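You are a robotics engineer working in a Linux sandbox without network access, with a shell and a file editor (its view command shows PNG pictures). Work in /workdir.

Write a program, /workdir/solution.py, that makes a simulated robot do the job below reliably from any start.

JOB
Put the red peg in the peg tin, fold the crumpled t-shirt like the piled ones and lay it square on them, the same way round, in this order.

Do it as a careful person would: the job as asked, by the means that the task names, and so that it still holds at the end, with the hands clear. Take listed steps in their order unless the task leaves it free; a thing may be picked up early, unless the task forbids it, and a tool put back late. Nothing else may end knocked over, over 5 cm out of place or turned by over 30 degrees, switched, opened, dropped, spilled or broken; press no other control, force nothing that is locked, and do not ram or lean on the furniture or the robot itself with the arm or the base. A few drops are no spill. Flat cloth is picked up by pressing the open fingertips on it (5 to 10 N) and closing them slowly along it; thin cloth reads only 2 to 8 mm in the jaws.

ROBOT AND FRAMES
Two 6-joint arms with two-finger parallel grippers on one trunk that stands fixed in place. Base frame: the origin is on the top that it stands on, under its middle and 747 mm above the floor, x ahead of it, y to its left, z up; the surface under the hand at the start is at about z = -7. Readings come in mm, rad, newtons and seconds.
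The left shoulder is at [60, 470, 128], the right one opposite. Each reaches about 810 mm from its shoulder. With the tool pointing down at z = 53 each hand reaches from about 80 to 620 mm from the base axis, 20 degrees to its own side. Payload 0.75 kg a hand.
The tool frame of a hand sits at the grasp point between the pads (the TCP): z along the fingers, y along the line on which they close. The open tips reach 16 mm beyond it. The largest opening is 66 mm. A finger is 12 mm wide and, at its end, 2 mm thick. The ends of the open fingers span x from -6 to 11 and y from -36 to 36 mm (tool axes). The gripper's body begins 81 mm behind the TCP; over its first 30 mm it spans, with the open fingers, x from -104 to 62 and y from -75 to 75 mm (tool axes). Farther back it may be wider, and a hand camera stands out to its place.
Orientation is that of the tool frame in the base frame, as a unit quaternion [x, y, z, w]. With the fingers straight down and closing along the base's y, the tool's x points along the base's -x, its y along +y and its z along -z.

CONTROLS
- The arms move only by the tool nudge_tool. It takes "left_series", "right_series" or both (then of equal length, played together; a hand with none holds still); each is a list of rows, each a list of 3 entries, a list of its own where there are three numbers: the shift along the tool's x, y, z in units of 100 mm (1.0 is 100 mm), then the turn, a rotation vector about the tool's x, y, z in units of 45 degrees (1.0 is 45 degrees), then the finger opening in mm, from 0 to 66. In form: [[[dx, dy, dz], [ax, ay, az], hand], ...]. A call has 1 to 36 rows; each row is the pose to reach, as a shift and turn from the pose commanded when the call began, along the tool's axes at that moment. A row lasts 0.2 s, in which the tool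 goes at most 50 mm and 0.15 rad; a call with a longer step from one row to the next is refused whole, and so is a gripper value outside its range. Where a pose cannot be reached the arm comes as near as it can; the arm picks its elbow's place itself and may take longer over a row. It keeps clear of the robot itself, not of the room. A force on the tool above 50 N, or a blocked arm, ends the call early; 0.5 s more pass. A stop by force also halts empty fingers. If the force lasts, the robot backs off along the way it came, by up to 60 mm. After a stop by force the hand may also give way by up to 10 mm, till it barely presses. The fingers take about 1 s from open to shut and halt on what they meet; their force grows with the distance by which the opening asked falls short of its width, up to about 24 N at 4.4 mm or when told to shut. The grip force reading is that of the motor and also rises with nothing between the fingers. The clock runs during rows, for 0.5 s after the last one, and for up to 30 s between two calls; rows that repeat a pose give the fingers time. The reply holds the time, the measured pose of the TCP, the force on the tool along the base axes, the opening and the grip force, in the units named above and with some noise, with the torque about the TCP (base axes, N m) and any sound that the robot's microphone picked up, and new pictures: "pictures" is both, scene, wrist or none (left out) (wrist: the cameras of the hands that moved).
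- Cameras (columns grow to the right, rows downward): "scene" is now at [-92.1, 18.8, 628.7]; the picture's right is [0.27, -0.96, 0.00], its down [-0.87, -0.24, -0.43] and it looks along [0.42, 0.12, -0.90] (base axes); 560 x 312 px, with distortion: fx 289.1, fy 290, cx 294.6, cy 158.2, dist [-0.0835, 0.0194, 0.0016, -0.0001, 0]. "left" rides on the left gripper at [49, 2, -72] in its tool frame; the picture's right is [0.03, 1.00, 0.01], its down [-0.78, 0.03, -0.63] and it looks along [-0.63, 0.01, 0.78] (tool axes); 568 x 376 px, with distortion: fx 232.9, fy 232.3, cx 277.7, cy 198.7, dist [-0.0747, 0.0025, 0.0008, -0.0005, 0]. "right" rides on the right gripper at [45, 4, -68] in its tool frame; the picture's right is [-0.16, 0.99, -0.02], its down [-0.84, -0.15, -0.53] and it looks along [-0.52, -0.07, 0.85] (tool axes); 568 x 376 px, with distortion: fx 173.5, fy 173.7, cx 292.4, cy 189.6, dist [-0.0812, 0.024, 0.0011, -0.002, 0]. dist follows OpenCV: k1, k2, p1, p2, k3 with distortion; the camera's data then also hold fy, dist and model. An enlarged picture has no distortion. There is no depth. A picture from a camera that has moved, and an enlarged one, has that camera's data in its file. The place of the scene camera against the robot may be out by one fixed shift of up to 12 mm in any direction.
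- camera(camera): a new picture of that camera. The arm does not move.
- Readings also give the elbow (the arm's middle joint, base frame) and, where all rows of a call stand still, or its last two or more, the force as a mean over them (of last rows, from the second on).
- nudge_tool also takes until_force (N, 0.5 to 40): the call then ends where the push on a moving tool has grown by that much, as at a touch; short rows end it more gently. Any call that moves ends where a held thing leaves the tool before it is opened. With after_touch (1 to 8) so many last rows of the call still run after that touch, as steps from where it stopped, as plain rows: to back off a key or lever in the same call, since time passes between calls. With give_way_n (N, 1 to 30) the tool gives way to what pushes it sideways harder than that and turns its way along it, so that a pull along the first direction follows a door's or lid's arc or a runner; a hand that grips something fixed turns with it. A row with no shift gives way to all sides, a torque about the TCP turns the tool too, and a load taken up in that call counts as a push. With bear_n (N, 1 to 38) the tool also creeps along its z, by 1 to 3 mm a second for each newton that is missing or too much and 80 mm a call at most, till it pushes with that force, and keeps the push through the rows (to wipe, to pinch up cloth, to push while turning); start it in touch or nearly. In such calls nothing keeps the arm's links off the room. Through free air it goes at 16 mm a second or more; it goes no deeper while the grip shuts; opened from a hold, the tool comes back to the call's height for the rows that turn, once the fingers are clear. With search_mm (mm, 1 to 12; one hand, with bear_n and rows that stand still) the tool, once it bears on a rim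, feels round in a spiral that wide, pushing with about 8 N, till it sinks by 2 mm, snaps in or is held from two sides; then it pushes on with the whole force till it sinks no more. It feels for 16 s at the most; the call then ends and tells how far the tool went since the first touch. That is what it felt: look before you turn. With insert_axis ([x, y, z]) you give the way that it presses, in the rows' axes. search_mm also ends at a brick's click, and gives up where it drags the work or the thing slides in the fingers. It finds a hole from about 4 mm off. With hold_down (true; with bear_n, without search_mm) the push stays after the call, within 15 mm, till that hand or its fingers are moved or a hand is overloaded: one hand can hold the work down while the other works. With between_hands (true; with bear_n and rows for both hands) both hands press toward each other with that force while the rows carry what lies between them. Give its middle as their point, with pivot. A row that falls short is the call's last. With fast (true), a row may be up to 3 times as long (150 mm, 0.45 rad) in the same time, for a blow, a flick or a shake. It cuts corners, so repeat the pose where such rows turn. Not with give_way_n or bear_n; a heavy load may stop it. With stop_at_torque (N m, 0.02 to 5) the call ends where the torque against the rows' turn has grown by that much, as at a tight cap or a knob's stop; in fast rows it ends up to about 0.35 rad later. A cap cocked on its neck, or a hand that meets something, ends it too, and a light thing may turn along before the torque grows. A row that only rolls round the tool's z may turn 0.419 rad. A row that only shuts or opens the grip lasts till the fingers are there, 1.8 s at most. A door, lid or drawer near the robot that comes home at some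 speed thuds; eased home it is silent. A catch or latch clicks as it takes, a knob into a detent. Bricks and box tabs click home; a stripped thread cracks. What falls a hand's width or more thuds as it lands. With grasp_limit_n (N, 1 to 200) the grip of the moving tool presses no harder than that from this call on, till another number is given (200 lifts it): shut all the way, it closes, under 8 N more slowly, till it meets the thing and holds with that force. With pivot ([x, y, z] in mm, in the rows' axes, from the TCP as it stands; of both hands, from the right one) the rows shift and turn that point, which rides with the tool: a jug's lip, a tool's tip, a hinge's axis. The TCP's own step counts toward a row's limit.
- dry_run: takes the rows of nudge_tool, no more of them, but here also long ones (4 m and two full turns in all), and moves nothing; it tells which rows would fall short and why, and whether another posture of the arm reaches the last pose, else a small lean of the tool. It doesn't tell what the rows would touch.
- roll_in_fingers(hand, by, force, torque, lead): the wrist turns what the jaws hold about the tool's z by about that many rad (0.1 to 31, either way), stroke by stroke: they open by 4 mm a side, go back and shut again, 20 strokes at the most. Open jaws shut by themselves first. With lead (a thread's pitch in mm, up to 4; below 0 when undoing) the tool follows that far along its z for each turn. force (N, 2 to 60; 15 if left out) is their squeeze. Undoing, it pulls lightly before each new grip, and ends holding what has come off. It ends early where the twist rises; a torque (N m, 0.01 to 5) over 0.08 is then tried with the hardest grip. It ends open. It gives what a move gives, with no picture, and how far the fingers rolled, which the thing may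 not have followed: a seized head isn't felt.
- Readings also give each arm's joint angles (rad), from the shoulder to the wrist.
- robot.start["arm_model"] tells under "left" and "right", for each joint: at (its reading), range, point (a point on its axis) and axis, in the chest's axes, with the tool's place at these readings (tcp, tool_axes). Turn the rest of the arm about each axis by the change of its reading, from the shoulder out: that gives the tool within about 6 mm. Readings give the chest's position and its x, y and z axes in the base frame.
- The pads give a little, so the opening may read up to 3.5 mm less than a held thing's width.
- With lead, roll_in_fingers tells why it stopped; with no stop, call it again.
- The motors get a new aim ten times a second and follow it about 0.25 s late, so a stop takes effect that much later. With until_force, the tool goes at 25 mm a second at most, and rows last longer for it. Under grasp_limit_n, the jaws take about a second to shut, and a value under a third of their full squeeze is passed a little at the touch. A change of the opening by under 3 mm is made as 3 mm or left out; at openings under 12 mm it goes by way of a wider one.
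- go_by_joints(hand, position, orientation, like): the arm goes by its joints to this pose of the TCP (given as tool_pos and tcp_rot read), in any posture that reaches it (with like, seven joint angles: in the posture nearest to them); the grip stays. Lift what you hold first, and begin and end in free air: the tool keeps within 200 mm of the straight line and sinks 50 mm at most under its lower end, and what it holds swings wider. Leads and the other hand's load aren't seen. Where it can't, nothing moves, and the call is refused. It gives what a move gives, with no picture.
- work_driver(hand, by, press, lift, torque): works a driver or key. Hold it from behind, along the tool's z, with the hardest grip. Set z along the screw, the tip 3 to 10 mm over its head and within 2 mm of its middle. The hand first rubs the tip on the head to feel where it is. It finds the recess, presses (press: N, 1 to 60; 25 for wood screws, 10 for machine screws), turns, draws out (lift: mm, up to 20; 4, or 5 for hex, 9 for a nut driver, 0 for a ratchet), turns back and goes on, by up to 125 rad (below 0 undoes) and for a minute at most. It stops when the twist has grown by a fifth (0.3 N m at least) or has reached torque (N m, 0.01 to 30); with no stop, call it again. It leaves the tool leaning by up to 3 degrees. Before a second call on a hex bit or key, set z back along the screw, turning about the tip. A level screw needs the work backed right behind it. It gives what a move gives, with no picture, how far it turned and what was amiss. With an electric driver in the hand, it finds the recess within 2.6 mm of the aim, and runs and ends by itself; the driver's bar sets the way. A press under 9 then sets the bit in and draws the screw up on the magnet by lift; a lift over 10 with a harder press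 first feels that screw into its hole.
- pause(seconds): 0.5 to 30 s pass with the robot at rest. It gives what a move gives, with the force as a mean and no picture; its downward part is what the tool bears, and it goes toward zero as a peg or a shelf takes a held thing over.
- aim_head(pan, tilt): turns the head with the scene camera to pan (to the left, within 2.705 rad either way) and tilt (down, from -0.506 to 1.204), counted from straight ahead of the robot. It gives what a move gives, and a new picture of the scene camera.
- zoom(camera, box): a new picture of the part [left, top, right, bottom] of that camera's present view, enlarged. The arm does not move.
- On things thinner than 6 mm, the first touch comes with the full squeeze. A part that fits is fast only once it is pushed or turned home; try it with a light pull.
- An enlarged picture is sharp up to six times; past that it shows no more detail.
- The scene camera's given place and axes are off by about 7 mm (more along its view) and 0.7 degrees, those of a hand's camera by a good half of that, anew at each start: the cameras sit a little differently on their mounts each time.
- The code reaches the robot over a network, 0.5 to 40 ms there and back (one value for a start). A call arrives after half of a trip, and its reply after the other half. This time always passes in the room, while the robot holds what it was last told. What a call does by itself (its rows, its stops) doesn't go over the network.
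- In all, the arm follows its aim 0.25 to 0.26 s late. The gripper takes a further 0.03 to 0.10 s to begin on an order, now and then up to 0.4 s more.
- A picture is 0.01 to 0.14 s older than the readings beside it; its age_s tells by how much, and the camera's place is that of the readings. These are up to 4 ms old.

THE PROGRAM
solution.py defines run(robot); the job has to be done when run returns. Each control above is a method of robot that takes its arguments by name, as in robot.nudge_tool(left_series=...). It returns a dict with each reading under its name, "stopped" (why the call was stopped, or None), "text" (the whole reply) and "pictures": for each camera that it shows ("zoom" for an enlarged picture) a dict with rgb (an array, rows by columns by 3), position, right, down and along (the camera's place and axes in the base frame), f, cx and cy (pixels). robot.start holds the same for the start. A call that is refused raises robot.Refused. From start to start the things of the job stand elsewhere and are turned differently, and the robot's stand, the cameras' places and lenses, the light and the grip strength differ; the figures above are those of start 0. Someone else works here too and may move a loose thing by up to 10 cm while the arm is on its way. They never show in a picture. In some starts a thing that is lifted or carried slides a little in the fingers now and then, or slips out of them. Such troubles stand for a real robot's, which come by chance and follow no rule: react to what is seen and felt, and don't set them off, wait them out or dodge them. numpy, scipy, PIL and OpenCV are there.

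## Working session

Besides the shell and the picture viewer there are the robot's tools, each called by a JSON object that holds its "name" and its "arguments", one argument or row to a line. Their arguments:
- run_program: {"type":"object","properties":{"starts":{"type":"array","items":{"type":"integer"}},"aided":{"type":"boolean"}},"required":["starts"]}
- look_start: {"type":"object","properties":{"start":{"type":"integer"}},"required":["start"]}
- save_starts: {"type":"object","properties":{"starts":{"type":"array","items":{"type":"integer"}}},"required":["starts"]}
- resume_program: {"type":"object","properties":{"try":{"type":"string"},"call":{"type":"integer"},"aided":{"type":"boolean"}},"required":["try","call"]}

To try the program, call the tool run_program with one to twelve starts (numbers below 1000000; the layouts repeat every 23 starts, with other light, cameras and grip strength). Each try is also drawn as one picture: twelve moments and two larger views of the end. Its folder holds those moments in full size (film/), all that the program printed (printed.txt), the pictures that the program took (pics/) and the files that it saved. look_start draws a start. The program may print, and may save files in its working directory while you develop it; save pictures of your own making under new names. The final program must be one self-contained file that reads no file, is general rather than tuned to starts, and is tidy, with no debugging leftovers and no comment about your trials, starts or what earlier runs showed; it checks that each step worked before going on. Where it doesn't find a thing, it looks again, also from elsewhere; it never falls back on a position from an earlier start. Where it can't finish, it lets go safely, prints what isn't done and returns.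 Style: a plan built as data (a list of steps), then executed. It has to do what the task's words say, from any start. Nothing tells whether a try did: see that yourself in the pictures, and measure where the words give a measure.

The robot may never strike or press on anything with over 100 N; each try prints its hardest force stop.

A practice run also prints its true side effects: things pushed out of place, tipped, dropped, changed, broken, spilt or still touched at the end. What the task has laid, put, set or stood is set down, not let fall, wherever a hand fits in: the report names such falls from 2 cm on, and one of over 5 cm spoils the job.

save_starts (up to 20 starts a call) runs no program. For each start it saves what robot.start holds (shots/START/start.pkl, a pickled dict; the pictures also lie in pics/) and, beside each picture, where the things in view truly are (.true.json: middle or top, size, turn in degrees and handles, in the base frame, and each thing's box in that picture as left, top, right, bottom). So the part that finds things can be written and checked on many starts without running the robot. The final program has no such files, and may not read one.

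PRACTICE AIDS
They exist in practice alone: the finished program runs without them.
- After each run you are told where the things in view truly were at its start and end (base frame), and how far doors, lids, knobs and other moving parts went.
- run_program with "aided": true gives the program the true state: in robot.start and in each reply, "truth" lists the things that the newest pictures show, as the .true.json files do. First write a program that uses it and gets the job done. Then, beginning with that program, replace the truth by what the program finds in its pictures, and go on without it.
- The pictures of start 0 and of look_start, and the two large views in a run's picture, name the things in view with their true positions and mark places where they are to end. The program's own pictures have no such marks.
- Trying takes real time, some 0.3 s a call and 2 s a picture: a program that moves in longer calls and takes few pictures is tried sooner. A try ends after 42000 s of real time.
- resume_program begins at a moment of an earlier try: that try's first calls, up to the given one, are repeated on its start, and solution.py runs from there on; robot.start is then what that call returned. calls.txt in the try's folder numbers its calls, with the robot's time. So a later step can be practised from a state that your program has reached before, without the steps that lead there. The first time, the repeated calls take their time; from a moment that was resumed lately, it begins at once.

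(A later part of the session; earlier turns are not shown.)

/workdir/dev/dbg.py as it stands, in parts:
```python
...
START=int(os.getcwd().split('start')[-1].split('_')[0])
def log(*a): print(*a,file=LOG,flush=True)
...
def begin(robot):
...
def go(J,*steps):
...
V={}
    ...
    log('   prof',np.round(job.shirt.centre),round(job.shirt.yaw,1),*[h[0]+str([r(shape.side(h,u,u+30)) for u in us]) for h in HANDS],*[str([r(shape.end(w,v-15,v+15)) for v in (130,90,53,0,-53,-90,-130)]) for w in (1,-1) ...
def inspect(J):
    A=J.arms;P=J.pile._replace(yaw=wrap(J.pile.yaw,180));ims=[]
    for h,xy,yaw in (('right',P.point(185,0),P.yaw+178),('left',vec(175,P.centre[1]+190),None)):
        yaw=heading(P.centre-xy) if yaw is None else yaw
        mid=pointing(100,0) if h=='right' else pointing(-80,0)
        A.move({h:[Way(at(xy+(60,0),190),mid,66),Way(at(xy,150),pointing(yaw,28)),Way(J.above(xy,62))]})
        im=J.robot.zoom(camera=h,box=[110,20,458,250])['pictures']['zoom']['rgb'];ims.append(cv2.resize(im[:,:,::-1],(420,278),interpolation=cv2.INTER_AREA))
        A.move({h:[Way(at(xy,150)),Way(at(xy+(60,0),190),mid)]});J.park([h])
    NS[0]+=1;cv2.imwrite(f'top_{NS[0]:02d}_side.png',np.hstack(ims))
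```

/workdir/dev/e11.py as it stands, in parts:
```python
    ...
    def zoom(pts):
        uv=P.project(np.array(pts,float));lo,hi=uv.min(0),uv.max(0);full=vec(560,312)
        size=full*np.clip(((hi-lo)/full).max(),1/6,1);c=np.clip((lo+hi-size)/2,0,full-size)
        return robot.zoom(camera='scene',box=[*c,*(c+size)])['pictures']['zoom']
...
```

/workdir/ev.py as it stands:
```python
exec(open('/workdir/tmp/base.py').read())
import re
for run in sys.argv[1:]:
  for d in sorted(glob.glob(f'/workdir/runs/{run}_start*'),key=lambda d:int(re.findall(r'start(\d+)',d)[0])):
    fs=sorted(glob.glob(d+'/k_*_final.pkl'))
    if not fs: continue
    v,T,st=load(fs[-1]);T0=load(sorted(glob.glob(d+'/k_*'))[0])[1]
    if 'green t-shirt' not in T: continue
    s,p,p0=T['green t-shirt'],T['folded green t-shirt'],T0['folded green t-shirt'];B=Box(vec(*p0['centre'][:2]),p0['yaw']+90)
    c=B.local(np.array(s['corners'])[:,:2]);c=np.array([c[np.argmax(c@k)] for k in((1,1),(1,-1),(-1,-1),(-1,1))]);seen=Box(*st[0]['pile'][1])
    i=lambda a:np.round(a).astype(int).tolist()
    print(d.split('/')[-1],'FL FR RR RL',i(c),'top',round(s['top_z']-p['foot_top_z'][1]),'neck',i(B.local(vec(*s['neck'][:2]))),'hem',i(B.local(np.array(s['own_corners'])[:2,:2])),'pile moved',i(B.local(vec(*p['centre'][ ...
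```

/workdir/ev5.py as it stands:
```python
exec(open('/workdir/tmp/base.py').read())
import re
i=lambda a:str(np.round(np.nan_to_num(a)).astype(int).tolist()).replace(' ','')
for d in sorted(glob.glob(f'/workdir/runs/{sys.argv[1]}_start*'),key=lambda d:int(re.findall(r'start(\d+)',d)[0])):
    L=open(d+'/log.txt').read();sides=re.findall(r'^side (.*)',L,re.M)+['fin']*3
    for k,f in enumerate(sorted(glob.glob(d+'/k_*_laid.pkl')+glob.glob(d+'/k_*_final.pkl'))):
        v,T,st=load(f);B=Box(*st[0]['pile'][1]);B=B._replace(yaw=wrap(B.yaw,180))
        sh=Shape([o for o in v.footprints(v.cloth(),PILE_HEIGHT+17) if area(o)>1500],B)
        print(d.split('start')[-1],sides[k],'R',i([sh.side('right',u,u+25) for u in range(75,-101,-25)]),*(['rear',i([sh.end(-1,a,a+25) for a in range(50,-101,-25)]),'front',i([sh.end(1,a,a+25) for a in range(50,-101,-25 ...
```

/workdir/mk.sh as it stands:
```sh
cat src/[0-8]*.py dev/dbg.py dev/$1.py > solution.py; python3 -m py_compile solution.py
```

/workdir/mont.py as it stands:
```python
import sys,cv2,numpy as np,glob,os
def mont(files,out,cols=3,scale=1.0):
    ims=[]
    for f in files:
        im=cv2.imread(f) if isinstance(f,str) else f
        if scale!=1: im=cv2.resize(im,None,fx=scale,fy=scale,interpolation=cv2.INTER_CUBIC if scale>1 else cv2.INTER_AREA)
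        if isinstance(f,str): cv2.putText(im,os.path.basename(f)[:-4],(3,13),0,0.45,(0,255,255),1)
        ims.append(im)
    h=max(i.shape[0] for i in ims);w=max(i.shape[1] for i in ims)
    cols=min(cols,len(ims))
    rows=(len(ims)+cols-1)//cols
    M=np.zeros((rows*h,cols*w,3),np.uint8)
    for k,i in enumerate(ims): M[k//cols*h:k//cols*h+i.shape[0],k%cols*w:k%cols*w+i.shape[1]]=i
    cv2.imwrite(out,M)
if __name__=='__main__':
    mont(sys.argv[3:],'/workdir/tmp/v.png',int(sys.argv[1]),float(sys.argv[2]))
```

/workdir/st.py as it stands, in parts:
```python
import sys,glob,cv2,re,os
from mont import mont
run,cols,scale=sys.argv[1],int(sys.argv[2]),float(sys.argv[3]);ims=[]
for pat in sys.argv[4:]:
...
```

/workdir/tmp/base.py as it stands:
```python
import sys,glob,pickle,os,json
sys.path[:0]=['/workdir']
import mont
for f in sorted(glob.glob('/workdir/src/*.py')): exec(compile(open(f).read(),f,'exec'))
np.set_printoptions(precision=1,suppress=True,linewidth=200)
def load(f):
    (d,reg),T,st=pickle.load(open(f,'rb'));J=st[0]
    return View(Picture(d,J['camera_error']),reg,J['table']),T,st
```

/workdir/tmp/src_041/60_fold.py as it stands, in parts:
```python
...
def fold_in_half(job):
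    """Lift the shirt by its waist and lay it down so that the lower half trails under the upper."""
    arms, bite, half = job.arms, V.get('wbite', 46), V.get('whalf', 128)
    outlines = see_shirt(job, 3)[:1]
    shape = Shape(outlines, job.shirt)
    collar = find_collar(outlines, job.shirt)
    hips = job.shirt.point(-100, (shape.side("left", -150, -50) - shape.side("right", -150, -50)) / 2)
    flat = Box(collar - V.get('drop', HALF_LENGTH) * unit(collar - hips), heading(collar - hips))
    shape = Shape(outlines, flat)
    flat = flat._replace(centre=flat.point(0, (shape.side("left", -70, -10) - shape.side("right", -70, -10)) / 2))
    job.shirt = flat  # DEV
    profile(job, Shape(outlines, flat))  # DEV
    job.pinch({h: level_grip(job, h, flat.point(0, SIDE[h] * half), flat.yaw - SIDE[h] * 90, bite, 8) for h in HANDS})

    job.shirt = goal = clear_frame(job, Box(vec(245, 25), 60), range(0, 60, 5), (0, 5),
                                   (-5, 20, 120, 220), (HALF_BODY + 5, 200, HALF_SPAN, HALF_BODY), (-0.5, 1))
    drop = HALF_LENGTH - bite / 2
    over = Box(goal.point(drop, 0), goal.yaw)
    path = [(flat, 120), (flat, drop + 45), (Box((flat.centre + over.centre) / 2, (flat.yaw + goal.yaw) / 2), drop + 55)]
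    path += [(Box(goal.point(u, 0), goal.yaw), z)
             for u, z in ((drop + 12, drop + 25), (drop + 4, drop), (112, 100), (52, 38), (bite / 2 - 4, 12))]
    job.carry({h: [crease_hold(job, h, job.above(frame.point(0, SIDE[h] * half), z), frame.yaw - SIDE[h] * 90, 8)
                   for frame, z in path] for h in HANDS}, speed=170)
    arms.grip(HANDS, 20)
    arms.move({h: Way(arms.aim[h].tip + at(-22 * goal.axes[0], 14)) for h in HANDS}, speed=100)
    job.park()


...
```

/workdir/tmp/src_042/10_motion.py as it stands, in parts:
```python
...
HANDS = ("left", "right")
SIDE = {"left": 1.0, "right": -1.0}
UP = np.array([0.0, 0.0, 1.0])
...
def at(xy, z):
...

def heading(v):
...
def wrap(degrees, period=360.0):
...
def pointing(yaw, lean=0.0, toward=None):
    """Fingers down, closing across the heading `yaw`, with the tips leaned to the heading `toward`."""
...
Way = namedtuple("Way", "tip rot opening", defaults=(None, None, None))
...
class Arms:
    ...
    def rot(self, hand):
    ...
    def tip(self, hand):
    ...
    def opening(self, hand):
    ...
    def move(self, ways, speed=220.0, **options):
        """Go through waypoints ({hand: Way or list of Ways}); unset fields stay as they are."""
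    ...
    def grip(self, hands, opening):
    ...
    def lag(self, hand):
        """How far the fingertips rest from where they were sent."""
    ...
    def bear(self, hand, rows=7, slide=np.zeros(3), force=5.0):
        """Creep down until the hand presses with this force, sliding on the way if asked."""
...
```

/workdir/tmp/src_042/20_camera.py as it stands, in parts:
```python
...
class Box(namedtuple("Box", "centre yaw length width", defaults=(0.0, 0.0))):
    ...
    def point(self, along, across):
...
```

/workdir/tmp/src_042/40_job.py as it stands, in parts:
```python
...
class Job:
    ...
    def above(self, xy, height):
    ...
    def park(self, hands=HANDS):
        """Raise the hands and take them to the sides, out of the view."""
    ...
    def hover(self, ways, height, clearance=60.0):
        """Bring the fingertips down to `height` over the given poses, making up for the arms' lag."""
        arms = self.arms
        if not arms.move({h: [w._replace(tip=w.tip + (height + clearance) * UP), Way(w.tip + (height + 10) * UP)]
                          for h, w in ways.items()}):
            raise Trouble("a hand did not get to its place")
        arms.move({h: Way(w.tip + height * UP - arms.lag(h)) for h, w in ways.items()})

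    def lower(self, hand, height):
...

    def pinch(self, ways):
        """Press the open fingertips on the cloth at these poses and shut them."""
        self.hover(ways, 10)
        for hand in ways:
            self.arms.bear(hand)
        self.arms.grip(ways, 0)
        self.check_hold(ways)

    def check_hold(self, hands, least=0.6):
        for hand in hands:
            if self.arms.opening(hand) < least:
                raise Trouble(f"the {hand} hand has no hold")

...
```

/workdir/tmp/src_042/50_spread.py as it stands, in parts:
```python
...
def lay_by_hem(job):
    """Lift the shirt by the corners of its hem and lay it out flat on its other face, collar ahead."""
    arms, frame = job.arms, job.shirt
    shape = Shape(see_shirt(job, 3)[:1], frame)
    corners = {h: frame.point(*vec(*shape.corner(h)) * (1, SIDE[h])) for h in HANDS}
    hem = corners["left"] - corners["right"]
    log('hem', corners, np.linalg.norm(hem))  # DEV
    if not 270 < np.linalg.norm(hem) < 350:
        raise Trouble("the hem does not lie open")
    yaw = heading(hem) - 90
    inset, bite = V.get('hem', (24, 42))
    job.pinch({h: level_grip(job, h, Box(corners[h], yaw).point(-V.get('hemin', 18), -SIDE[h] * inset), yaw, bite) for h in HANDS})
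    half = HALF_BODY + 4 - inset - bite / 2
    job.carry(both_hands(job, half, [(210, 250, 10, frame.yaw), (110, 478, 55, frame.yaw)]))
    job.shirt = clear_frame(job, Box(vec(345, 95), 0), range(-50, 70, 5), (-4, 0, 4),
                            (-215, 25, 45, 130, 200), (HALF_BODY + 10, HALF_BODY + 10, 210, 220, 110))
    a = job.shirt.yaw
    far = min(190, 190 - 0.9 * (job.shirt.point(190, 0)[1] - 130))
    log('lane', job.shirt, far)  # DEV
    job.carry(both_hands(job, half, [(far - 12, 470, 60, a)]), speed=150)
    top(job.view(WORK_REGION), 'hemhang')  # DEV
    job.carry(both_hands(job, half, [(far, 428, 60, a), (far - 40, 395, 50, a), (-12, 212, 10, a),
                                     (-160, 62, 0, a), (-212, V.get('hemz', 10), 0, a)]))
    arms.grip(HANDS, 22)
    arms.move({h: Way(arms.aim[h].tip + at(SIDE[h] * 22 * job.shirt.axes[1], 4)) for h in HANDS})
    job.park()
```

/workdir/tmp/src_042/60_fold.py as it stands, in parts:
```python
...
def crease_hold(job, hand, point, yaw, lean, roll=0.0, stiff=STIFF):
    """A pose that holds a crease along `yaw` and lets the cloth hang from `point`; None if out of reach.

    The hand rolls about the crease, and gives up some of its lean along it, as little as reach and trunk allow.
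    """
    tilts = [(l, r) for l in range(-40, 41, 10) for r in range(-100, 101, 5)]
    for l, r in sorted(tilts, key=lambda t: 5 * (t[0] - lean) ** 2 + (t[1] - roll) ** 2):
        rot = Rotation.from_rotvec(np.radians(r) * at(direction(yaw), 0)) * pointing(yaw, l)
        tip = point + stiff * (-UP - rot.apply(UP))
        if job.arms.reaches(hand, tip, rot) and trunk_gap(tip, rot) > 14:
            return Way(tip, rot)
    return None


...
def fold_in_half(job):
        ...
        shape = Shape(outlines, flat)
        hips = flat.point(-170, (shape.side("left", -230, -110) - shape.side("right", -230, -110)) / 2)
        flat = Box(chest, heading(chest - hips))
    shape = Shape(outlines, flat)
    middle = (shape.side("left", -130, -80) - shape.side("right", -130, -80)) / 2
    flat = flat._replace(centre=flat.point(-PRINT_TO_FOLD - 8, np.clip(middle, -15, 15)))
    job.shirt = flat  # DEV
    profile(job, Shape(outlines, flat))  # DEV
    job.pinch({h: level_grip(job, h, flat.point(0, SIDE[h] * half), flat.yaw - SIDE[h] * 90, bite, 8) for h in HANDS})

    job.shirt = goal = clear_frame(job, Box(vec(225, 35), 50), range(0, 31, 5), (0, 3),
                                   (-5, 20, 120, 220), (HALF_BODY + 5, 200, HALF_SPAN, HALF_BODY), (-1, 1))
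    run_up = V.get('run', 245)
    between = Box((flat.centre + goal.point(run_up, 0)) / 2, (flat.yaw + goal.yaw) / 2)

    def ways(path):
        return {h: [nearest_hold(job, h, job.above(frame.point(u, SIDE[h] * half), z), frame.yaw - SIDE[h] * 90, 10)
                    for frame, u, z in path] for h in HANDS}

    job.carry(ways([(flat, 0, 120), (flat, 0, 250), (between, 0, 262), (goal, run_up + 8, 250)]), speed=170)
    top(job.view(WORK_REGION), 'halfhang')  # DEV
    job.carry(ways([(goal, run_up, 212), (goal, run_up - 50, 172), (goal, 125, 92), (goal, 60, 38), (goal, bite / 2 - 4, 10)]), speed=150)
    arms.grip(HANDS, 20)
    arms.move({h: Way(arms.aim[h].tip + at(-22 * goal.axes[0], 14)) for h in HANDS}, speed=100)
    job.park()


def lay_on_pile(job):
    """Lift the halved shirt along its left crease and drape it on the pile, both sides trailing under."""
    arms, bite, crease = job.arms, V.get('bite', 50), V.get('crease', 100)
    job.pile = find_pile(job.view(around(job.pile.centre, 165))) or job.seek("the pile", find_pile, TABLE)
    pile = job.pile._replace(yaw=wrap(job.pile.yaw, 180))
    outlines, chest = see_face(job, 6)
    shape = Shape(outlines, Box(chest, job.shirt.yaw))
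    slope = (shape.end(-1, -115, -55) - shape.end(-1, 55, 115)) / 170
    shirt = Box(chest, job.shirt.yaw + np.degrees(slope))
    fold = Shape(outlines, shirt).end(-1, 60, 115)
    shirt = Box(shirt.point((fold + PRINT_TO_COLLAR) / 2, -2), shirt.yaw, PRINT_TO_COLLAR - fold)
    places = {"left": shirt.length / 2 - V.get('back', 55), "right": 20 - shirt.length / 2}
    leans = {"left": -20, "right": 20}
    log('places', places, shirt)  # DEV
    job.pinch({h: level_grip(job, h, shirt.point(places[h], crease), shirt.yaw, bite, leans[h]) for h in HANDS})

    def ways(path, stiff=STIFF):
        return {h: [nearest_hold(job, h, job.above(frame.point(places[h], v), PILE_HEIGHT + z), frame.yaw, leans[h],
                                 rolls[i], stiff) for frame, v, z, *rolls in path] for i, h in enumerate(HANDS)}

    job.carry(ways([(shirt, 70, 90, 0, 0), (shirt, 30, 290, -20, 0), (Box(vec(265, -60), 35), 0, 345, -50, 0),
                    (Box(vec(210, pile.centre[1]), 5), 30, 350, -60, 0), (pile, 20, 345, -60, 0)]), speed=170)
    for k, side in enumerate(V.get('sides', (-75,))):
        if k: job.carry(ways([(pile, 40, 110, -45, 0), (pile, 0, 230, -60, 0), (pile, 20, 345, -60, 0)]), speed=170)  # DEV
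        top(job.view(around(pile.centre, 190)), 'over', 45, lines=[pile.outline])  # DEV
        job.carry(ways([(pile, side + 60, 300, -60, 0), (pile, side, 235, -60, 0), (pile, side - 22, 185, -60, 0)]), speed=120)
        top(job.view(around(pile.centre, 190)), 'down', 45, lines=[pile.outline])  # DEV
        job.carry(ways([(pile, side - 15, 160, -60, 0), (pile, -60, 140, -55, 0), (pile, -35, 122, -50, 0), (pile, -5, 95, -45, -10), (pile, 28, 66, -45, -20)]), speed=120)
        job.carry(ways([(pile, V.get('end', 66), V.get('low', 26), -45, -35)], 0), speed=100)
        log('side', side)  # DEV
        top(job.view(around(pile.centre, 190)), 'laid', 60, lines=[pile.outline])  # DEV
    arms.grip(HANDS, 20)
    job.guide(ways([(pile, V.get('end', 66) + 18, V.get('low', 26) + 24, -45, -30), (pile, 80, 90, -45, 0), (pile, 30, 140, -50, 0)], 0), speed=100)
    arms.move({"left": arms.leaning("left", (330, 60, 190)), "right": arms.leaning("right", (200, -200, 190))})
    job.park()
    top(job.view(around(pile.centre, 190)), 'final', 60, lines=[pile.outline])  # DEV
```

```bash
cd /workdir && python3 - <<'E'
s=open('src/40_job.py').read()
a=s.index("    def pinch(self");b=s.index("    def check_hold")
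s=s[:a]+'''    def pinch(self, ways, thickness=(0, 0)):
        """Press the open fingertips on the cloth and shut them; a hand that gets too thin a bite tries again."""
        arms, least, todo = self.arms, dict(zip(HANDS, thickness)), ways
        for tilt in (0, 4, -4):
            if tilt:
                for hand in todo:
                    arms.bear(hand)
                arms.move({h: Way(opening=w.opening) for h, w in todo.items()})
            self.hover({h: w._replace(rot=w.rot * Rotation.from_euler("x", -SIDE[h] * tilt, degrees=True))
                        for h, w in todo.items()}, 8, 20 if tilt else 60)
            for hand in todo:
                arms.bear(hand, rows=V.get('rows', 7), force=V.get('force', 5))
            log('   tilt', [np.degrees(np.arcsin(arms.rot(h).as_matrix()[2, 1])).round(1) for h in todo])  # DEV
            if V.get('two'):  # DEV
                arms.move({h: Way(opening=0.6 * w.opening) for h, w in todo.items()})  # DEV
                for hand in todo: arms.bear(hand, rows=6, force=V.get('force', 5))  # DEV
            if V.get('slow'): arms.move({h: [Way(opening=o) for o in np.linspace(w.opening, 0, 9)[1:]] for h, w in todo.items()})  # DEV
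            else: arms.grip(todo, 0)
            arms.move({h: Way(arms.aim[h].tip + 28 * UP) for h in todo}, speed=60)
            log('   bite', tilt, {h: arms.opening(h) for h in todo})  # DEV
            todo = {h: w for h, w in todo.items() if arms.opening(h) < least[h]}
            if not todo:
                break
        self.check_hold(ways)

'''+s[b:]
s=s.replace('''        arms.move({h: Way(w.tip + height * UP - arms.lag(h)) for h, w in ways.items()})
''','''        arms.move({h: Way(w.tip + height * UP - arms.lag(h), arms.aim[h].rot * arms.rot(h).inv() * arms.aim[h].rot)
                   for h, w in ways.items()})
''')
open('src/40_job.py','w').write(s)
s=open('src/50_spread.py').read()
s=s.replace("V.get('hem', (24, 42))","22, 42").replace("-V.get('hemin', 18), -SIDE[h] * inset), yaw, bite) for h in HANDS})","-24, -SIDE[h] * inset), yaw, bite) for h in HANDS}, (2.6, 2.6))")
s=s.replace("(-212, V.get('hemz', 10), 0, a)","(-218, V.get('hemz', 10), 0, a)")
open('src/50_spread.py','w').write(s)
s=open('src/60_fold.py').read()
s=s.replace("tip = point + stiff * (-UP - rot.apply(UP))","tip = point - stiff * (UP + rot.apply(UP)) * (1, 1, 0.3)")
s=s.replace("bite, 8) for h in HANDS})","bite, 8) for h in HANDS}, (2.6, 2.6))").replace("bite, leans[h]) for h in HANDS})","bite, leans[h]) for h in HANDS}, (4.2, 3.3))")
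s=s.replace("V.get('run', 245)","V.get('run', 265)").replace("[(goal, run_up, 212), (goal, run_up - 50, 172), (goal, 125, 92)","[(goal, run_up, 212), (goal, run_up - 75, 175), (goal, 120, 98)").replace("(goal, run_up + 8, 250)","(goal, run_up + 4, 250)")
s=s.replace("V.get('back', 55)","V.get('back', 66)").replace('leans = {"left": -20, "right": 20}','leans = {"left": -24, "right": 24}').replace("for l in range(-40, 41, 10)","for l in range(-40, 41, 8)").replace("SIDE[h] * 90, 10)","SIDE[h] * 90, 8)")
s=s.replace("V.get('crease', 100)","V.get('crease', 102)").replace("V.get('end', 66)","V.get('end', 75)").replace("V.get('sides', (-75,))","V.get('sides', (-48,))")
s=s.replace("    pile = job.pile._replace(yaw=wrap(job.pile.yaw, 180))\n","    pile = job.pile._replace(yaw=wrap(job.pile.yaw, 180))\n    pile = pile._replace(centre=pile.point(4, 0))\n")
s=s.replace("(pile, side - 15, 160, -60, 0), (pile, -60, 140, -55, 0), (pile, -35, 122, -50, 0), (pile, -5, 95, -45, -10), (pile, 28, 66, -45, -20)","(pile, side - 22, 160, -60, 0), (pile, -52, 138, -55, 0), (pile, -28, 120, -50, 0), (pile, 2, 94, -45, -10), (pile, 36, 65, -45, -20)")
open('src/60_fold.py','w').write(s)
s=open('dev/dbg.py').read()
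s=s[:s.index('def inspect')]+'''def inspect(J):
    A=J.arms;P=J.pile._replace(yaw=wrap(J.pile.yaw,180));ims=[]
    for h,xy in (('left',P.point(60,200)),):
        xy[0]=max(xy[0],175);b=heading(P.centre-xy)
        A.move({h:[Way(at(xy+(60,60),190),pointing(b+150,10,b),66),Way(J.above(xy,45),pointing(b+160,40,b))]})
        im=J.robot.zoom(camera=h,box=[110,0,458,230])['pictures']['zoom']['rgb'];ims.append(cv2.resize(im[:,:,::-1],(420,278),interpolation=cv2.INTER_AREA))
        A.move({h:[Way(at(xy+(60,60),190),pointing(b+120,10,b))]});J.park([h])
    NS[0]+=1;cv2.imwrite(f'top_{NS[0]:02d}_side.png',np.hstack(ims))
def tilts(J):
    A=J.arms
    for h,xy,yaw,lean in (('right',(446,-5),22,20),('right',(440,-5),80,8),('left',(335,280),63,-20),('left',(350,270),-80,8)):
        out=[]
        A.move({h:Way(J.above(xy,150),pointing(yaw,lean),66)})
        for r in (-7,-3,3,7):
            J.hover({h:Way(J.above(xy,0),pointing(yaw,lean)*Rotation.from_euler('x',r,degrees=True),66)},10,15);A.bear(h,rows=14)
            out.append((np.degrees(np.arcsin(A.rot(h).as_matrix()[2,1])),A.tip(h)[2]-J.table))
        log('TILT',h,yaw,np.round(out,2).tolist());J.park([h])
'''
open('dev/dbg.py','w').write(s)
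E
cat > dev/f3.py <<'E'
P=[dict(),dict(force=9,rows=11),dict(force=7,rows=9,two=1),dict(force=7,rows=9,slow=1)]
S=[230+6,230+16,230+1,230+0,230+3,230+7,230+8,230+10,230+11,230+14,230+15,230+17]
def run(robot):
    i=S.index(START);V.update(P[i%4],sides=((-40,),(-48,),(-56,))[i%3],hemz=(10,45)[i//2%2]);log(V)
    J=begin(robot);go(J,calibrate,stow_peg,tilts,survey,take_sleeves,lay_by_sleeves,lay_by_hem,fold_in_half,lay_on_pile)
E
python3 tmp/m1.py 0 13 16 17 18 6 5 9 1 3 7 8 10 11 14 15 2>&1 | cut -c1-220 | grep -B1 '!\|TROU\|Error'; sh mk.sh f3
```

```text
(no output)
```

{"name": "run_program", "arguments": {
  "starts": [236,246,231,230,233,237,238,240,241,244,245,247],
  "aided": true
}}

```text
start 236: the program ran to its end; ended at 316 s after 178 calls; force stops 0; side effects: none; picture: runs/043_start236/film.png
truly, at the start (base frame, mm): red peg middle [101.0, 33.0, 4.0], turned -149.0 degrees; peg tin top [231.0, -192.0, 1.0], turned -62.0 degrees; green t-shirt middle [137.0, 202.0, 22.0], its own corners (two of the hem, then the upper outer ends) [[155.0, 205.0, -2.0], [99.0, 240.0, -2.0], [63.0, 262.0, 2.0], [229.0, 167.0, -2.0]], the middle of its top edge [84.0, 304.0, -2.0], 24% lying open; blue peg middle [236.0, -159.0, 9.0], turned -62.0 degrees; peg tin middle [231.0, -192.0, 15.0], turned -62.0 degrees; washing basket middle [375.0, 583.0, 32.0], turned 6.0 degrees; folded green t-shirt middle [-1.0, -191.0, 28.0], turned -85.0 degrees; folded green t-shirt middle [10.0, -185.0, 7.0], turned -87.0 degrees
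truly, at the end (base frame, mm): red peg middle [246.0, -222.0, 9.0], turned -64.0 degrees; peg tin top [231.0, -192.0, 1.0], turned -62.0 degrees; green t-shirt middle [-3.0, -181.0, 52.0], its own corners (two of the hem, then the upper outer ends) [[80.0, -154.0, 40.0], [76.0, -182.0, 40.0], [22.0, -190.0, 39.0], [12.0, -211.0, 54.0]], the middle of its top edge [109.0, -171.0, 40.0], 27% lying open; washing basket middle [375.0, 583.0, 32.0], turned 6.0 degrees; peg tin middle [231.0, -192.0, 15.0], turned -62.0 degrees; blue peg middle [236.0, -159.0, 9.0], turned -62.0 degrees; folded green t-shirt middle [-1.0, -191.0, 28.0], turned -85.0 degrees; folded green t-shirt middle [10.0, -185.0, 7.0], turned -87.0 degrees

start 246: the program ran to its end; ended at 54 s after 44 calls; force stops 0; side effects: ft tin is still touched; picture: runs/043_start246/film.png
truly, at the start (base frame, mm): red peg middle [382.0, 118.0, 7.0], turned -147.0 degrees; peg tin top [323.0, -153.0, 3.0], turned -83.0 degrees; green t-shirt middle [172.0, 190.0, 24.0], its own corners (two of the hem, then the upper outer ends) [[190.0, 184.0, 0.0], [153.0, 240.0, 0.0], [129.0, 275.0, 4.0], [242.0, 120.0, 0.0]], the middle of its top edge [165.0, 305.0, 0.0], 24% lying open; blue peg middle [338.0, -128.0, 11.0], turned -83.0 degrees; peg tin middle [323.0, -153.0, 16.0], turned -83.0 degrees; folded green t-shirt middle [29.0, -180.0, 30.0], turned -97.0 degrees; folded green t-shirt middle [39.0, -180.0, 9.0], turned -100.0 degrees
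truly, at the end (base frame, mm): red peg middle [382.0, 118.0, 7.0], turned -147.0 degrees; peg tin top [314.0, -153.0, 4.0], turned -81.0 degrees; green t-shirt middle [172.0, 190.0, 24.0], its own corners (two of the hem, then the upper outer ends) [[190.0, 184.0, 0.0], [153.0, 240.0, 0.0], [129.0, 275.0, 4.0], [242.0, 120.0, 0.0]], the middle of its top edge [165.0, 305.0, 0.0], 24% lying open; peg tin middle [313.0, -153.0, 17.0], turned -81.0 degrees; blue peg middle [328.0, -128.0, 14.0], turned -81.0 degrees; folded green t-shirt middle [39.0, -180.0, 9.0], turned -100.0 degrees; folded green t-shirt middle [29.0, -180.0, 30.0], turned -97.0 degrees; washing basket middle [478.0, 528.0, 34.0], turned 3.0 degrees
TROUBLE stow_peg the right hand has no hold

start 231: the program ran to its end; ended at 336 s after 191 calls; force stops 0; side effects: none; picture: runs/043_start231/film.png
truly, at the start (base frame, mm): red peg middle [273.0, 62.0, 6.0], turned -23.0 degrees; peg tin top [337.0, -160.0, 1.0], turned -117.0 degrees; green t-shirt middle [82.0, 176.0, 23.0], its own corners (two of the hem, then the upper outer ends) [[96.0, 164.0, -1.0], [85.0, 230.0, -1.0], [77.0, 271.0, 3.0], [118.0, 84.0, -1.0]], the middle of its top edge [122.0, 284.0, -1.0], 24% lying open; blue peg middle [366.0, -145.0, 9.0], turned -117.0 degrees; peg tin middle [337.0, -160.0, 14.0], turned -117.0 degrees; folded green t-shirt middle [8.0, -235.0, 29.0], turned -95.0 degrees; folded green t-shirt middle [18.0, -234.0, 8.0], turned -98.0 degrees
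truly, at the end (base frame, mm): red peg middle [328.0, -166.0, 9.0], turned -118.0 degrees; peg tin top [336.0, -160.0, 1.0], turned -118.0 degrees; green t-shirt middle [5.0, -230.0, 56.0], its own corners (two of the hem, then the upper outer ends) [[75.0, -227.0, 41.0], [84.0, -288.0, 41.0], [53.0, -258.0, 42.0], [18.0, -229.0, 60.0]], the middle of its top edge [118.0, -237.0, 47.0], 29% lying open; washing basket middle [464.0, 498.0, 31.0], turned 42.0 degrees; peg tin middle [336.0, -160.0, 14.0], turned -118.0 degrees; blue peg middle [365.0, -145.0, 9.0], turned -116.0 degrees; folded green t-shirt middle [8.0, -235.0, 29.0], turned -95.0 degrees; folded green t-shirt middle [18.0, -234.0, 8.0], turned -98.0 degrees

start 230: the program ran to its end; ended at 318 s after 178 calls; force stops 0; side effects: none; picture: runs/043_start230/film.png
truly, at the start (base frame, mm): red peg middle [97.0, -35.0, 1.0], turned 22.0 degrees; peg tin top [259.0, -184.0, -3.0], turned -94.0 degrees; green t-shirt middle [123.0, 217.0, 18.0], its own corners (two of the hem, then the upper outer ends) [[137.0, 205.0, -6.0], [124.0, 270.0, -6.0], [116.0, 312.0, -2.0], [160.0, 126.0, -6.0]], the middle of its top edge [160.0, 326.0, -6.0], 24% lying open; blue peg middle [279.0, -161.0, 5.0], turned -94.0 degrees; peg tin middle [259.0, -184.0, 10.0], turned -94.0 degrees; folded green t-shirt middle [36.0, -235.0, 24.0], turned -93.0 degrees; folded green t-shirt middle [47.0, -231.0, 3.0], turned -95.0 degrees; washing basket middle [462.0, 547.0, 30.0], turned 11.0 degrees
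truly, at the end (base frame, mm): red peg middle [260.0, -206.0, 5.0], turned 86.0 degrees; peg tin top [259.0, -184.0, -3.0], turned -94.0 degrees; green t-shirt middle [34.0, -227.0, 50.0], its own corners (two of the hem, then the upper outer ends) [[126.0, -217.0, 36.0], [134.0, -253.0, 36.0], [70.0, -249.0, 35.0], [30.0, -246.0, 61.0]], the middle of its top edge [136.0, -226.0, 42.0], 26% lying open; washing basket middle [464.0, 547.0, 30.0], turned 11.0 degrees; peg tin middle [259.0, -184.0, 10.0], turned -94.0 degrees; blue peg middle [283.0, -159.0, 5.0], turned -91.0 degrees; folded green t-shirt middle [36.0, -235.0, 24.0], turned -93.0 degrees; folded green t-shirt middle [47.0, -231.0, 3.0], turned -95.0 degrees

start 233: the program ran to its end; ended at 199 s after 123 calls; force stops 0; side effects: ft shirt is still touched; picture: runs/043_start233/film.png
truly, at the start (base frame, mm): red peg middle [388.0, 44.0, 0.0], turned -123.0 degrees; peg tin top [232.0, -255.0, -4.0], turned -103.0 degrees; green t-shirt middle [171.0, 202.0, 18.0], its own corners (two of the hem, then the upper outer ends) [[189.0, 197.0, -7.0], [150.0, 251.0, -7.0], [125.0, 285.0, -3.0], [244.0, 135.0, -7.0]], the middle of its top edge [160.0, 316.0, -6.0], 24% lying open; blue peg middle [255.0, -235.0, 5.0], turned -103.0 degrees; peg tin middle [232.0, -255.0, 11.0], turned -103.0 degrees; folded green t-shirt middle [20.0, -204.0, 23.0], turned -93.0 degrees; folded green t-shirt middle [31.0, -200.0, 2.0], turned -96.0 degrees; washing basket middle [457.0, 578.0, 25.0], turned -13.0 degrees
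truly, at the end (base frame, mm): red peg middle [222.0, -268.0, 5.0], turned -106.0 degrees; peg tin top [232.0, -262.0, -4.0], turned -110.0 degrees; green t-shirt middle [508.0, 122.0, 156.0], its own corners (two of the hem, then the upper outer ends) [[530.0, 60.0, 190.0], [487.0, 97.0, 5.0], [452.0, 185.0, -3.0], [516.0, 37.0, 177.0]], the middle of its top edge [557.0, 113.0, 81.0], 13% lying open; blue peg middle [255.0, -243.0, 5.0], turned -111.0 degrees; washing basket middle [457.0, 578.0, 25.0], turned -13.0 degrees; peg tin middle [232.0, -262.0, 11.0], turned -110.0 degrees
TROUBLE take_sleeves the right hand has no hold

start 237: the program ran to its end; ended at 306 s after 177 calls; force stops 0; side effects: none; picture: runs/043_start237/film.png
truly, at the start (base frame, mm): red peg middle [196.0, 18.0, 5.0], turned -34.0 degrees; peg tin top [268.0, -249.0, 1.0], turned -118.0 degrees; green t-shirt middle [102.0, 216.0, 23.0], its own corners (two of the hem, then the upper outer ends) [[120.0, 216.0, -1.0], [69.0, 259.0, -1.0], [37.0, 286.0, 3.0], [188.0, 169.0, -2.0]], the middle of its top edge [63.0, 325.0, -1.0], 24% lying open; blue peg middle [297.0, -235.0, 9.0], turned -118.0 degrees; peg tin middle [268.0, -249.0, 14.0], turned -118.0 degrees; folded green t-shirt middle [19.0, -199.0, 29.0], turned -93.0 degrees; folded green t-shirt middle [29.0, -195.0, 8.0], turned -96.0 degrees; washing basket middle [483.0, 600.0, 35.0], turned -4.0 degrees
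truly, at the end (base frame, mm): red peg middle [249.0, -252.0, 9.0], turned 61.0 degrees; peg tin top [264.0, -249.0, 1.0], turned -120.0 degrees; green t-shirt middle [20.0, -191.0, 53.0], its own corners (two of the hem, then the upper outer ends) [[104.0, -170.0, 42.0], [104.0, -210.0, 41.0], [55.0, -217.0, 40.0], [49.0, -205.0, 58.0]], the middle of its top edge [128.0, -195.0, 46.0], 29% lying open; peg tin middle [264.0, -249.0, 14.0], turned -120.0 degrees; blue peg middle [295.0, -235.0, 9.0], turned -118.0 degrees; washing basket middle [483.0, 600.0, 35.0], turned -4.0 degrees; folded green t-shirt middle [19.0, -199.0, 29.0], turned -93.0 degrees; folded green t-shirt middle [29.0, -195.0, 8.0], turned -96.0 degrees

start 238: the program ran to its end; ended at 331 s after 190 calls; force stops 0; side effects: none; picture: runs/043_start238/film.png
truly, at the start (base frame, mm): red peg middle [147.0, -29.0, 1.0], turned -46.0 degrees; peg tin top [306.0, -216.0, -3.0], turned -92.0 degrees; green t-shirt middle [196.0, 206.0, 19.0], its own corners (two of the hem, then the upper outer ends) [[213.0, 198.0, -5.0], [183.0, 258.0, -5.0], [164.0, 295.0, -1.0], [257.0, 128.0, -6.0]], the middle of its top edge [203.0, 321.0, -5.0], 24% lying open; blue peg middle [326.0, -192.0, 5.0], turned -92.0 degrees; peg tin middle [306.0, -216.0, 10.0], turned -92.0 degrees; folded green t-shirt middle [67.0, -242.0, 25.0], turned -87.0 degrees; folded green t-shirt middle [80.0, -236.0, 3.0], turned -90.0 degrees
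truly, at the end (base frame, mm): red peg middle [301.0, -233.0, 5.0], turned 92.0 degrees; peg tin top [307.0, -216.0, -3.0], turned -92.0 degrees; green t-shirt middle [60.0, -243.0, 50.0], its own corners (two of the hem, then the upper outer ends) [[142.0, -222.0, 37.0], [148.0, -240.0, 36.0], [95.0, -258.0, 36.0], [64.0, -266.0, 49.0]], the middle of its top edge [171.0, -236.0, 42.0], 27% lying open; washing basket middle [438.0, 610.0, 31.0], turned 1.0 degrees; peg tin middle [307.0, -216.0, 10.0], turned -92.0 degrees; blue peg middle [328.0, -192.0, 5.0], turned -87.0 degrees; folded green t-shirt middle [67.0, -242.0, 25.0], turned -87.0 degrees; folded green t-shirt middle [80.0, -236.0, 3.0], turned -90.0 degrees

start 240: the program ran to its end; ended at 324 s after 177 calls; force stops 0; side effects: none; picture: runs/043_start240/film.png
truly, at the start (base frame, mm): red peg middle [281.0, -25.0, 6.0], turned 29.0 degrees; peg tin top [361.0, -244.0, 3.0], turned -70.0 degrees; green t-shirt middle [112.0, 202.0, 24.0], its own corners (two of the hem, then the upper outer ends) [[126.0, 190.0, 0.0], [116.0, 256.0, 0.0], [109.0, 297.0, 4.0], [147.0, 110.0, -1.0]], the middle of its top edge [154.0, 310.0, 0.0], 23% lying open; blue peg middle [371.0, -212.0, 10.0], turned -70.0 degrees; peg tin middle [361.0, -244.0, 16.0], turned -70.0 degrees; folded green t-shirt middle [51.0, -199.0, 30.0], turned -93.0 degrees; folded green t-shirt middle [61.0, -197.0, 9.0], turned -95.0 degrees
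truly, at the end (base frame, mm): red peg middle [362.0, -260.0, 10.0], turned -72.0 degrees; peg tin top [361.0, -244.0, 3.0], turned -70.0 degrees; green t-shirt middle [53.0, -196.0, 55.0], its own corners (two of the hem, then the upper outer ends) [[145.0, -174.0, 42.0], [147.0, -221.0, 42.0], [86.0, -208.0, 41.0], [67.0, -238.0, 60.0]], the middle of its top edge [156.0, -197.0, 48.0], 28% lying open; washing basket middle [460.0, 520.0, 33.0], turned -22.0 degrees; peg tin middle [361.0, -244.0, 16.0], turned -70.0 degrees; blue peg middle [371.0, -212.0, 10.0], turned -70.0 degrees; folded green t-shirt middle [51.0, -199.0, 30.0], turned -93.0 degrees; folded green t-shirt middle [61.0, -197.0, 9.0], turned -95.0 degrees

start 241: the program ran to its end; ended at 308 s after 179 calls; force stops 0; side effects: none; picture: runs/043_start241/film.png
truly, at the start (base frame, mm): red peg middle [401.0, 53.0, 4.0], turned -153.0 degrees; peg tin top [301.0, -204.0, 1.0], turned -103.0 degrees; green t-shirt middle [113.0, 150.0, 22.0], its own corners (two of the hem, then the upper outer ends) [[131.0, 145.0, -2.0], [90.0, 198.0, -2.0], [64.0, 231.0, 2.0], [188.0, 85.0, -3.0]], the middle of its top edge [97.0, 264.0, -2.0], 24% lying open; blue peg middle [325.0, -184.0, 8.0], turned -103.0 degrees; peg tin middle [301.0, -204.0, 14.0], turned -103.0 degrees; folded green t-shirt middle [54.0, -195.0, 28.0], turned -96.0 degrees; folded green t-shirt middle [64.0, -195.0, 7.0], turned -98.0 degrees; washing basket middle [470.0, 549.0, 30.0], turned 23.0 degrees
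truly, at the end (base frame, mm): red peg middle [296.0, -222.0, 8.0], turned -98.0 degrees; peg tin top [301.0, -203.0, 1.0], turned -103.0 degrees; green t-shirt middle [46.0, -190.0, 55.0], its own corners (two of the hem, then the upper outer ends) [[106.0, -167.0, 56.0], [120.0, -220.0, 40.0], [63.0, -205.0, 39.0], [47.0, -219.0, 59.0]], the middle of its top edge [156.0, -204.0, 41.0], 29% lying open; washing basket middle [470.0, 549.0, 30.0], turned 23.0 degrees; peg tin middle [301.0, -203.0, 14.0], turned -103.0 degrees; blue peg middle [327.0, -183.0, 8.0], turned -101.0 degrees; folded green t-shirt middle [54.0, -195.0, 28.0], turned -96.0 degrees; folded green t-shirt middle [64.0, -195.0, 7.0], turned -98.0 degrees

start 244: the program ran to its end; ended at 321 s after 185 calls; force stops 0; side effects: none; picture: runs/043_start244/film.png
truly, at the start (base frame, mm): red peg middle [355.0, -21.0, 3.0], turned -76.0 degrees; peg tin top [333.0, -197.0, 0.0], turned -96.0 degrees; green t-shirt middle [205.0, 146.0, 21.0], its own corners (two of the hem, then the upper outer ends) [[220.0, 135.0, -3.0], [204.0, 199.0, -3.0], [193.0, 240.0, 1.0], [248.0, 57.0, -4.0]], the middle of its top edge [237.0, 256.0, -3.0], 24% lying open; blue peg middle [353.0, -174.0, 8.0], turned -96.0 degrees; peg tin middle [333.0, -197.0, 14.0], turned -96.0 degrees; folded green t-shirt middle [94.0, -218.0, 27.0], turned -92.0 degrees; folded green t-shirt middle [104.0, -218.0, 5.0], turned -95.0 degrees
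truly, at the end (base frame, mm): red peg middle [310.0, -211.0, 8.0], turned -108.0 degrees; peg tin top [322.0, -201.0, 0.0], turned -104.0 degrees; green t-shirt middle [93.0, -217.0, 53.0], its own corners (two of the hem, then the upper outer ends) [[175.0, -189.0, 39.0], [167.0, -215.0, 44.0], [157.0, -228.0, 38.0], [75.0, -228.0, 65.0]], the middle of its top edge [209.0, -216.0, 37.0], 30% lying open; washing basket middle [448.0, 605.0, 33.0], turned 10.0 degrees; peg tin middle [322.0, -201.0, 14.0], turned -104.0 degrees; blue peg middle [351.0, -182.0, 8.0], turned -107.0 degrees; folded green t-shirt middle [94.0, -218.0, 27.0], turned -92.0 degrees; folded green t-shirt middle [104.0, -218.0, 5.0], turned -95.0 degrees

start 245: the program ran to its end; ended at 338 s after 190 calls; force stops 0; side effects: none; picture: runs/043_start245/film.png
truly, at the start (base frame, mm): red peg middle [279.0, 18.0, 7.0], turned 104.0 degrees; peg tin top [349.0, -167.0, 3.0], turned -108.0 degrees; green t-shirt middle [159.0, 192.0, 24.0], its own corners (two of the hem, then the upper outer ends) [[177.0, 184.0, 0.0], [146.0, 243.0, 0.0], [127.0, 281.0, 4.0], [221.0, 114.0, 0.0]], the middle of its top edge [166.0, 306.0, 0.0], 24% lying open; peg tin middle [349.0, -167.0, 16.0], turned -108.0 degrees; blue peg middle [376.0, -151.0, 11.0], turned -108.0 degrees; folded green t-shirt middle [54.0, -225.0, 30.0], turned -89.0 degrees; folded green t-shirt middle [64.0, -222.0, 9.0], turned -92.0 degrees; washing basket middle [461.0, 556.0, 37.0], turned -3.0 degrees
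truly, at the end (base frame, mm): red peg middle [346.0, -178.0, 11.0], turned 71.0 degrees; peg tin top [350.0, -168.0, 3.0], turned -108.0 degrees; green t-shirt middle [50.0, -213.0, 56.0], its own corners (two of the hem, then the upper outer ends) [[143.0, -131.0, 40.0], [126.0, -204.0, 42.0], [106.0, -235.0, 41.0], [39.0, -238.0, 67.0]], the middle of its top edge [156.0, -209.0, 57.0], 26% lying open; washing basket middle [461.0, 556.0, 37.0], turned -3.0 degrees; peg tin middle [350.0, -168.0, 16.0], turned -108.0 degrees; blue peg middle [382.0, -152.0, 11.0], turned -105.0 degrees; folded green t-shirt middle [54.0, -225.0, 30.0], turned -89.0 degrees; folded green t-shirt middle [64.0, -222.0, 9.0], turned -92.0 degrees

start 247: the program ran to its end; ended at 360 s after 192 calls; force stops 0; side effects: ft shirt is still touched; picture: runs/043_start247/film.png
truly, at the start (base frame, mm): red peg middle [302.0, 114.0, 5.0], turned -155.0 degrees; peg tin top [338.0, -138.0, 1.0], turned -73.0 degrees; green t-shirt middle [176.0, 220.0, 23.0], its own corners (two of the hem, then the upper outer ends) [[191.0, 209.0, -2.0], [174.0, 273.0, -1.0], [162.0, 314.0, 3.0], [220.0, 132.0, -2.0]], the middle of its top edge [206.0, 331.0, -1.0], 24% lying open; blue peg middle [348.0, -107.0, 10.0], turned -73.0 degrees; peg tin middle [338.0, -138.0, 16.0], turned -73.0 degrees; washing basket middle [491.0, 604.0, 33.0], turned -3.0 degrees; folded green t-shirt middle [56.0, -254.0, 28.0], turned -91.0 degrees; folded green t-shirt middle [66.0, -251.0, 7.0], turned -93.0 degrees
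truly, at the end (base frame, mm): red peg middle [342.0, -151.0, 10.0], turned -76.0 degrees; peg tin top [338.0, -138.0, 1.0], turned -73.0 degrees; green t-shirt middle [43.0, -263.0, 53.0], its own corners (two of the hem, then the upper outer ends) [[146.0, -177.0, 48.0], [105.0, -262.0, 44.0], [111.0, -279.0, 40.0], [-1.0, -283.0, 48.0]], the middle of its top edge [150.0, -237.0, 44.0], 31% lying open; washing basket middle [491.0, 604.0, 33.0], turned -3.0 degrees; folded green t-shirt middle [56.0, -254.0, 28.0], turned -91.0 degrees; folded green t-shirt middle [66.0, -251.0, 7.0], turned -93.0 degrees; peg tin middle [338.0, -138.0, 16.0], turned -73.0 degrees; blue peg middle [348.0, -107.0, 10.0], turned -73.0 degrees
```

```bash
cd /workdir; cp -r src tmp/src_043; python3 st.py 043 5 1.1 final:0; python3 ev.py 043 | cut -c10-230 | sed 's/FL FR RR RL//;s/, /,/g'; python3 ev5.py 043 | grep fin; for d in runs/043_start*; do echo ${d##*start} $(grep -h "bite\|   tilt" $d/log.txt | sed "s/np.float64//g;s/[()',:{} ]\+/ /g;s/left/l/;s/right/r/;s/tilt//;s/bite//;s/\[ /[/;s/ \]/]/" | tr -d '\n'); done
```

```text
230  [[91,92],[110,-80],[-83,-64],[-101,93]] top 50 neck [99,14] hem [[89,23],[99,-13]] pile moved [0,0] 0.0 seen [2,3] 0 {'force': 7,'rows': 9,'slow': 1,'sides': (-40,),'hemz': 45}
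231  [[97,101],[84,-112],[-79,-89],[-106,91]] top 53 neck [110,8] hem [[66,14],[80,-46]] pile moved [0,0] 0.0 seen [3,3] 0 {'force': 7,'rows': 9,'two': 1,'sides': (-56,),'hemz': 45}
236  [[102,99],[116,-73],[-97,-72],[-107,86]] top 40 neck [111,10] hem [[84,30],[77,2]] pile moved [0,0] 0.0 seen [3,1] 0 {'sides': (-40,),'hemz': 10}
237  [[80,112],[109,-75],[-111,-45],[-108,87]] top 41 neck [109,10] hem [[83,33],[85,-7]] pile moved [0,0] 0.0 seen [3,12] -1 {'force': 9,'rows': 11,'sides': (-56,),'hemz': 10}
238  [[95,88],[101,-89],[-110,-71],[-112,77]] top 44 neck [104,1] hem [[76,16],[81,-2]] pile moved [0,0] 0.0 seen [1,-1] -1 {'force': 7,'rows': 9,'two': 1,'sides': (-40,),'hemz': 45}
240  [[102,95],[101,-83],[-66,-86],[-108,85]] top 43 neck [105,7] hem [[93,30],[97,-17]] pile moved [0,0] 0.0 seen [2,3] 0 {'force': 7,'rows': 9,'slow': 1,'sides': (-48,),'hemz': 45}
241  [[91,97],[92,-105],[-86,-88],[-106,97]] top 51 neck [102,2] hem [[49,33],[68,-18]] pile moved [0,0] 0.0 seen [0,-1] 0 {'sides': (-56,),'hemz': 10}
244  [[93,94],[110,-95],[-74,-74],[-111,85]] top 49 neck [115,6] hem [[80,32],[73,6]] pile moved [0,0] 0.0 seen [2,1] 0 {'force': 9,'rows': 11,'sides': (-40,),'hemz': 10}
245  [[90,99],[111,-71],[-108,-58],[-95,96]] top 42 neck [102,14] hem [[91,92],[72,20]] pile moved [0,0] 0.0 seen [5,1] -1 {'force': 7,'rows': 9,'two': 1,'sides': (-48,),'hemz': 45}
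247  [[92,91],[104,-109],[-87,-106],[-116,76]] top 51 neck [94,19] hem [[89,79],[49,-7]] pile moved [0,0] 0.0 seen [2,-1] 0 {'force': 7,'rows': 9,'slow': 1,'sides': (-56,),'hemz': 45}
230 fin R [94,95,93,85,83,81,80,74] rear [-109,-110,-110,-110,-109,-106,16] front [101,99,102,105,113,111,101] y -232
231 fin R [118,118,111,108,102,92,83,76] rear [-109,-111,-111,-111,-109,-106,-78] front [119,110,113,112,123,127,115] y -232
236 fin R [80,82,84,85,86,86,86,85] rear [-107,-107,-108,-108,-107,-105,-96] front [114,111,113,112,120,115,89] y -190
237 fin R [93,94,97,97,95,90,83,74] rear [-110,-110,-109,-109,-107,-104,-58] front [106,105,110,108,120,118,103] y -187
238 fin R [96,98,99,98,95,94,96,93] rear [-113,-111,-112,-112,-111,-107,-103] front [111,104,107,102,114,113,110] y -243
240 fin R [96,102,103,101,95,84,81,76] rear [-108,-111,-112,-111,-109,-107,-34] front [110,105,107,107,123,106,103] y -196
241 fin R [113,113,108,95,93,89,86,80] rear [-108,-110,-112,-112,-109,-106,-66] front [108,103,104,102,110,113,109] y -196
244 fin R [110,110,110,110,105,100,88,77] rear [-113,-114,-115,-115,-114,-111,-65] front [112,110,115,113,130,134,129] y -217
245 fin R [73,76,79,80,82,82,80,78] rear [-108,-110,-111,-110,-110,-105,-76] front [102,102,106,108,110,117,49] y -224
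247 fin R [110,113,113,115,115,117,110,102] rear [-119,-123,-117,-114,-112,-107,-95] front [98,91,96,107,117,122,124] y -255
230 [0.3] 0 l 2.9 [0.3] 0 r 6.8 [-0.0 0.3] 0 l 4.4 r 4.8 [0.4 -0.2] 0 l 3.3 r 3.3 [-0.4 0.3] 0 l 7.0 r 6.6
231 [0.2] 0 l 3.4 [-0.3] 0 r 4.2 [-0.5 0.5] 0 l 3.6 r 3.8 [0.5 -0.3] 0 l 3.8 r 3.2 [-0.5 0.5] 0 l 5.6 r 4.8
233 [0.3] 0 l 7.0 [-0.2] 0 r 0.0
236 [-0.2] 0 l 3.7 [-0.1] 0 r 4.0 [-0.1 0.4] 0 l 3.4 r 4.0 [0.3 0.0] 0 l 3.1 r 2.8 [-0.3 0.2] 0 l 5.3 r 5.3
237 [-0.3] 0 l 2.6 [0.8] 0 r 3.7 [-0.7 1.1] 0 l 4.2 r 3.1 [0.8 -0.3] 0 l 3.7 r 3.3 [-0.2 0.4] 0 l 6.2 r 4.0
238 [0.0] 0 l 2.9 [-0.1] 0 r 4.7 [-0.3 0.5] 0 l 4.3 r 3.6 [0.2 -0.4] 0 l 3.2 r 3.2 [-0.2 0.4] 0 l 6.5 r 6.8
240 [0.1] 0 l 3.4 [-0.3] 0 r 3.6 [-0.5 0.5] 0 l 3.4 r 4.1 [0.6 0.3] 0 l 3.8 r 3.4 [-0.3 0.6] 0 l 6.6 r 6.9
241 [-0.1] 0 l 2.3 [0.0] 0 r 3.4 [-0.6 0.6] 0 l 4.4 r 3.0 [0.6 -0.1] 0 l 3.6 r 3.2 [-0.5 0.2] 0 l 4.6 r 4.6
244 [0.3] 0 l 3.4 [0.9] 0 r 4.2 [-0.6 0.1] 0 l 3.6 r 3.4 [0.4 -0.5] 0 l 3.1 r 2.1 [-4.3] 4 r 3.8 [-0.4 0.5] 0 l 6.5 r 6.5
245 [-0.0] 0 l 2.3 [0.2] 0 r 6.2 [-0.4 0.8] 0 l 3.5 r 4.3 [0.3 -0.1] 0 l 3.1 r 3.1 [-0.3 0.3] 0 l 6.2 r 4.7
246
247 [0.2] 0 l 2.3 [0.5] 0 r 4.0 [-0.6 0.5] 0 l 2.3 r 3.3 [3.5] 4 l 2.3 [-4.7] -4 l 2.3 [0.4 -0.3] 0 l 3.0 r 3.0 [-0.0 0.2] 0 l 6.3 r 6.6
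```

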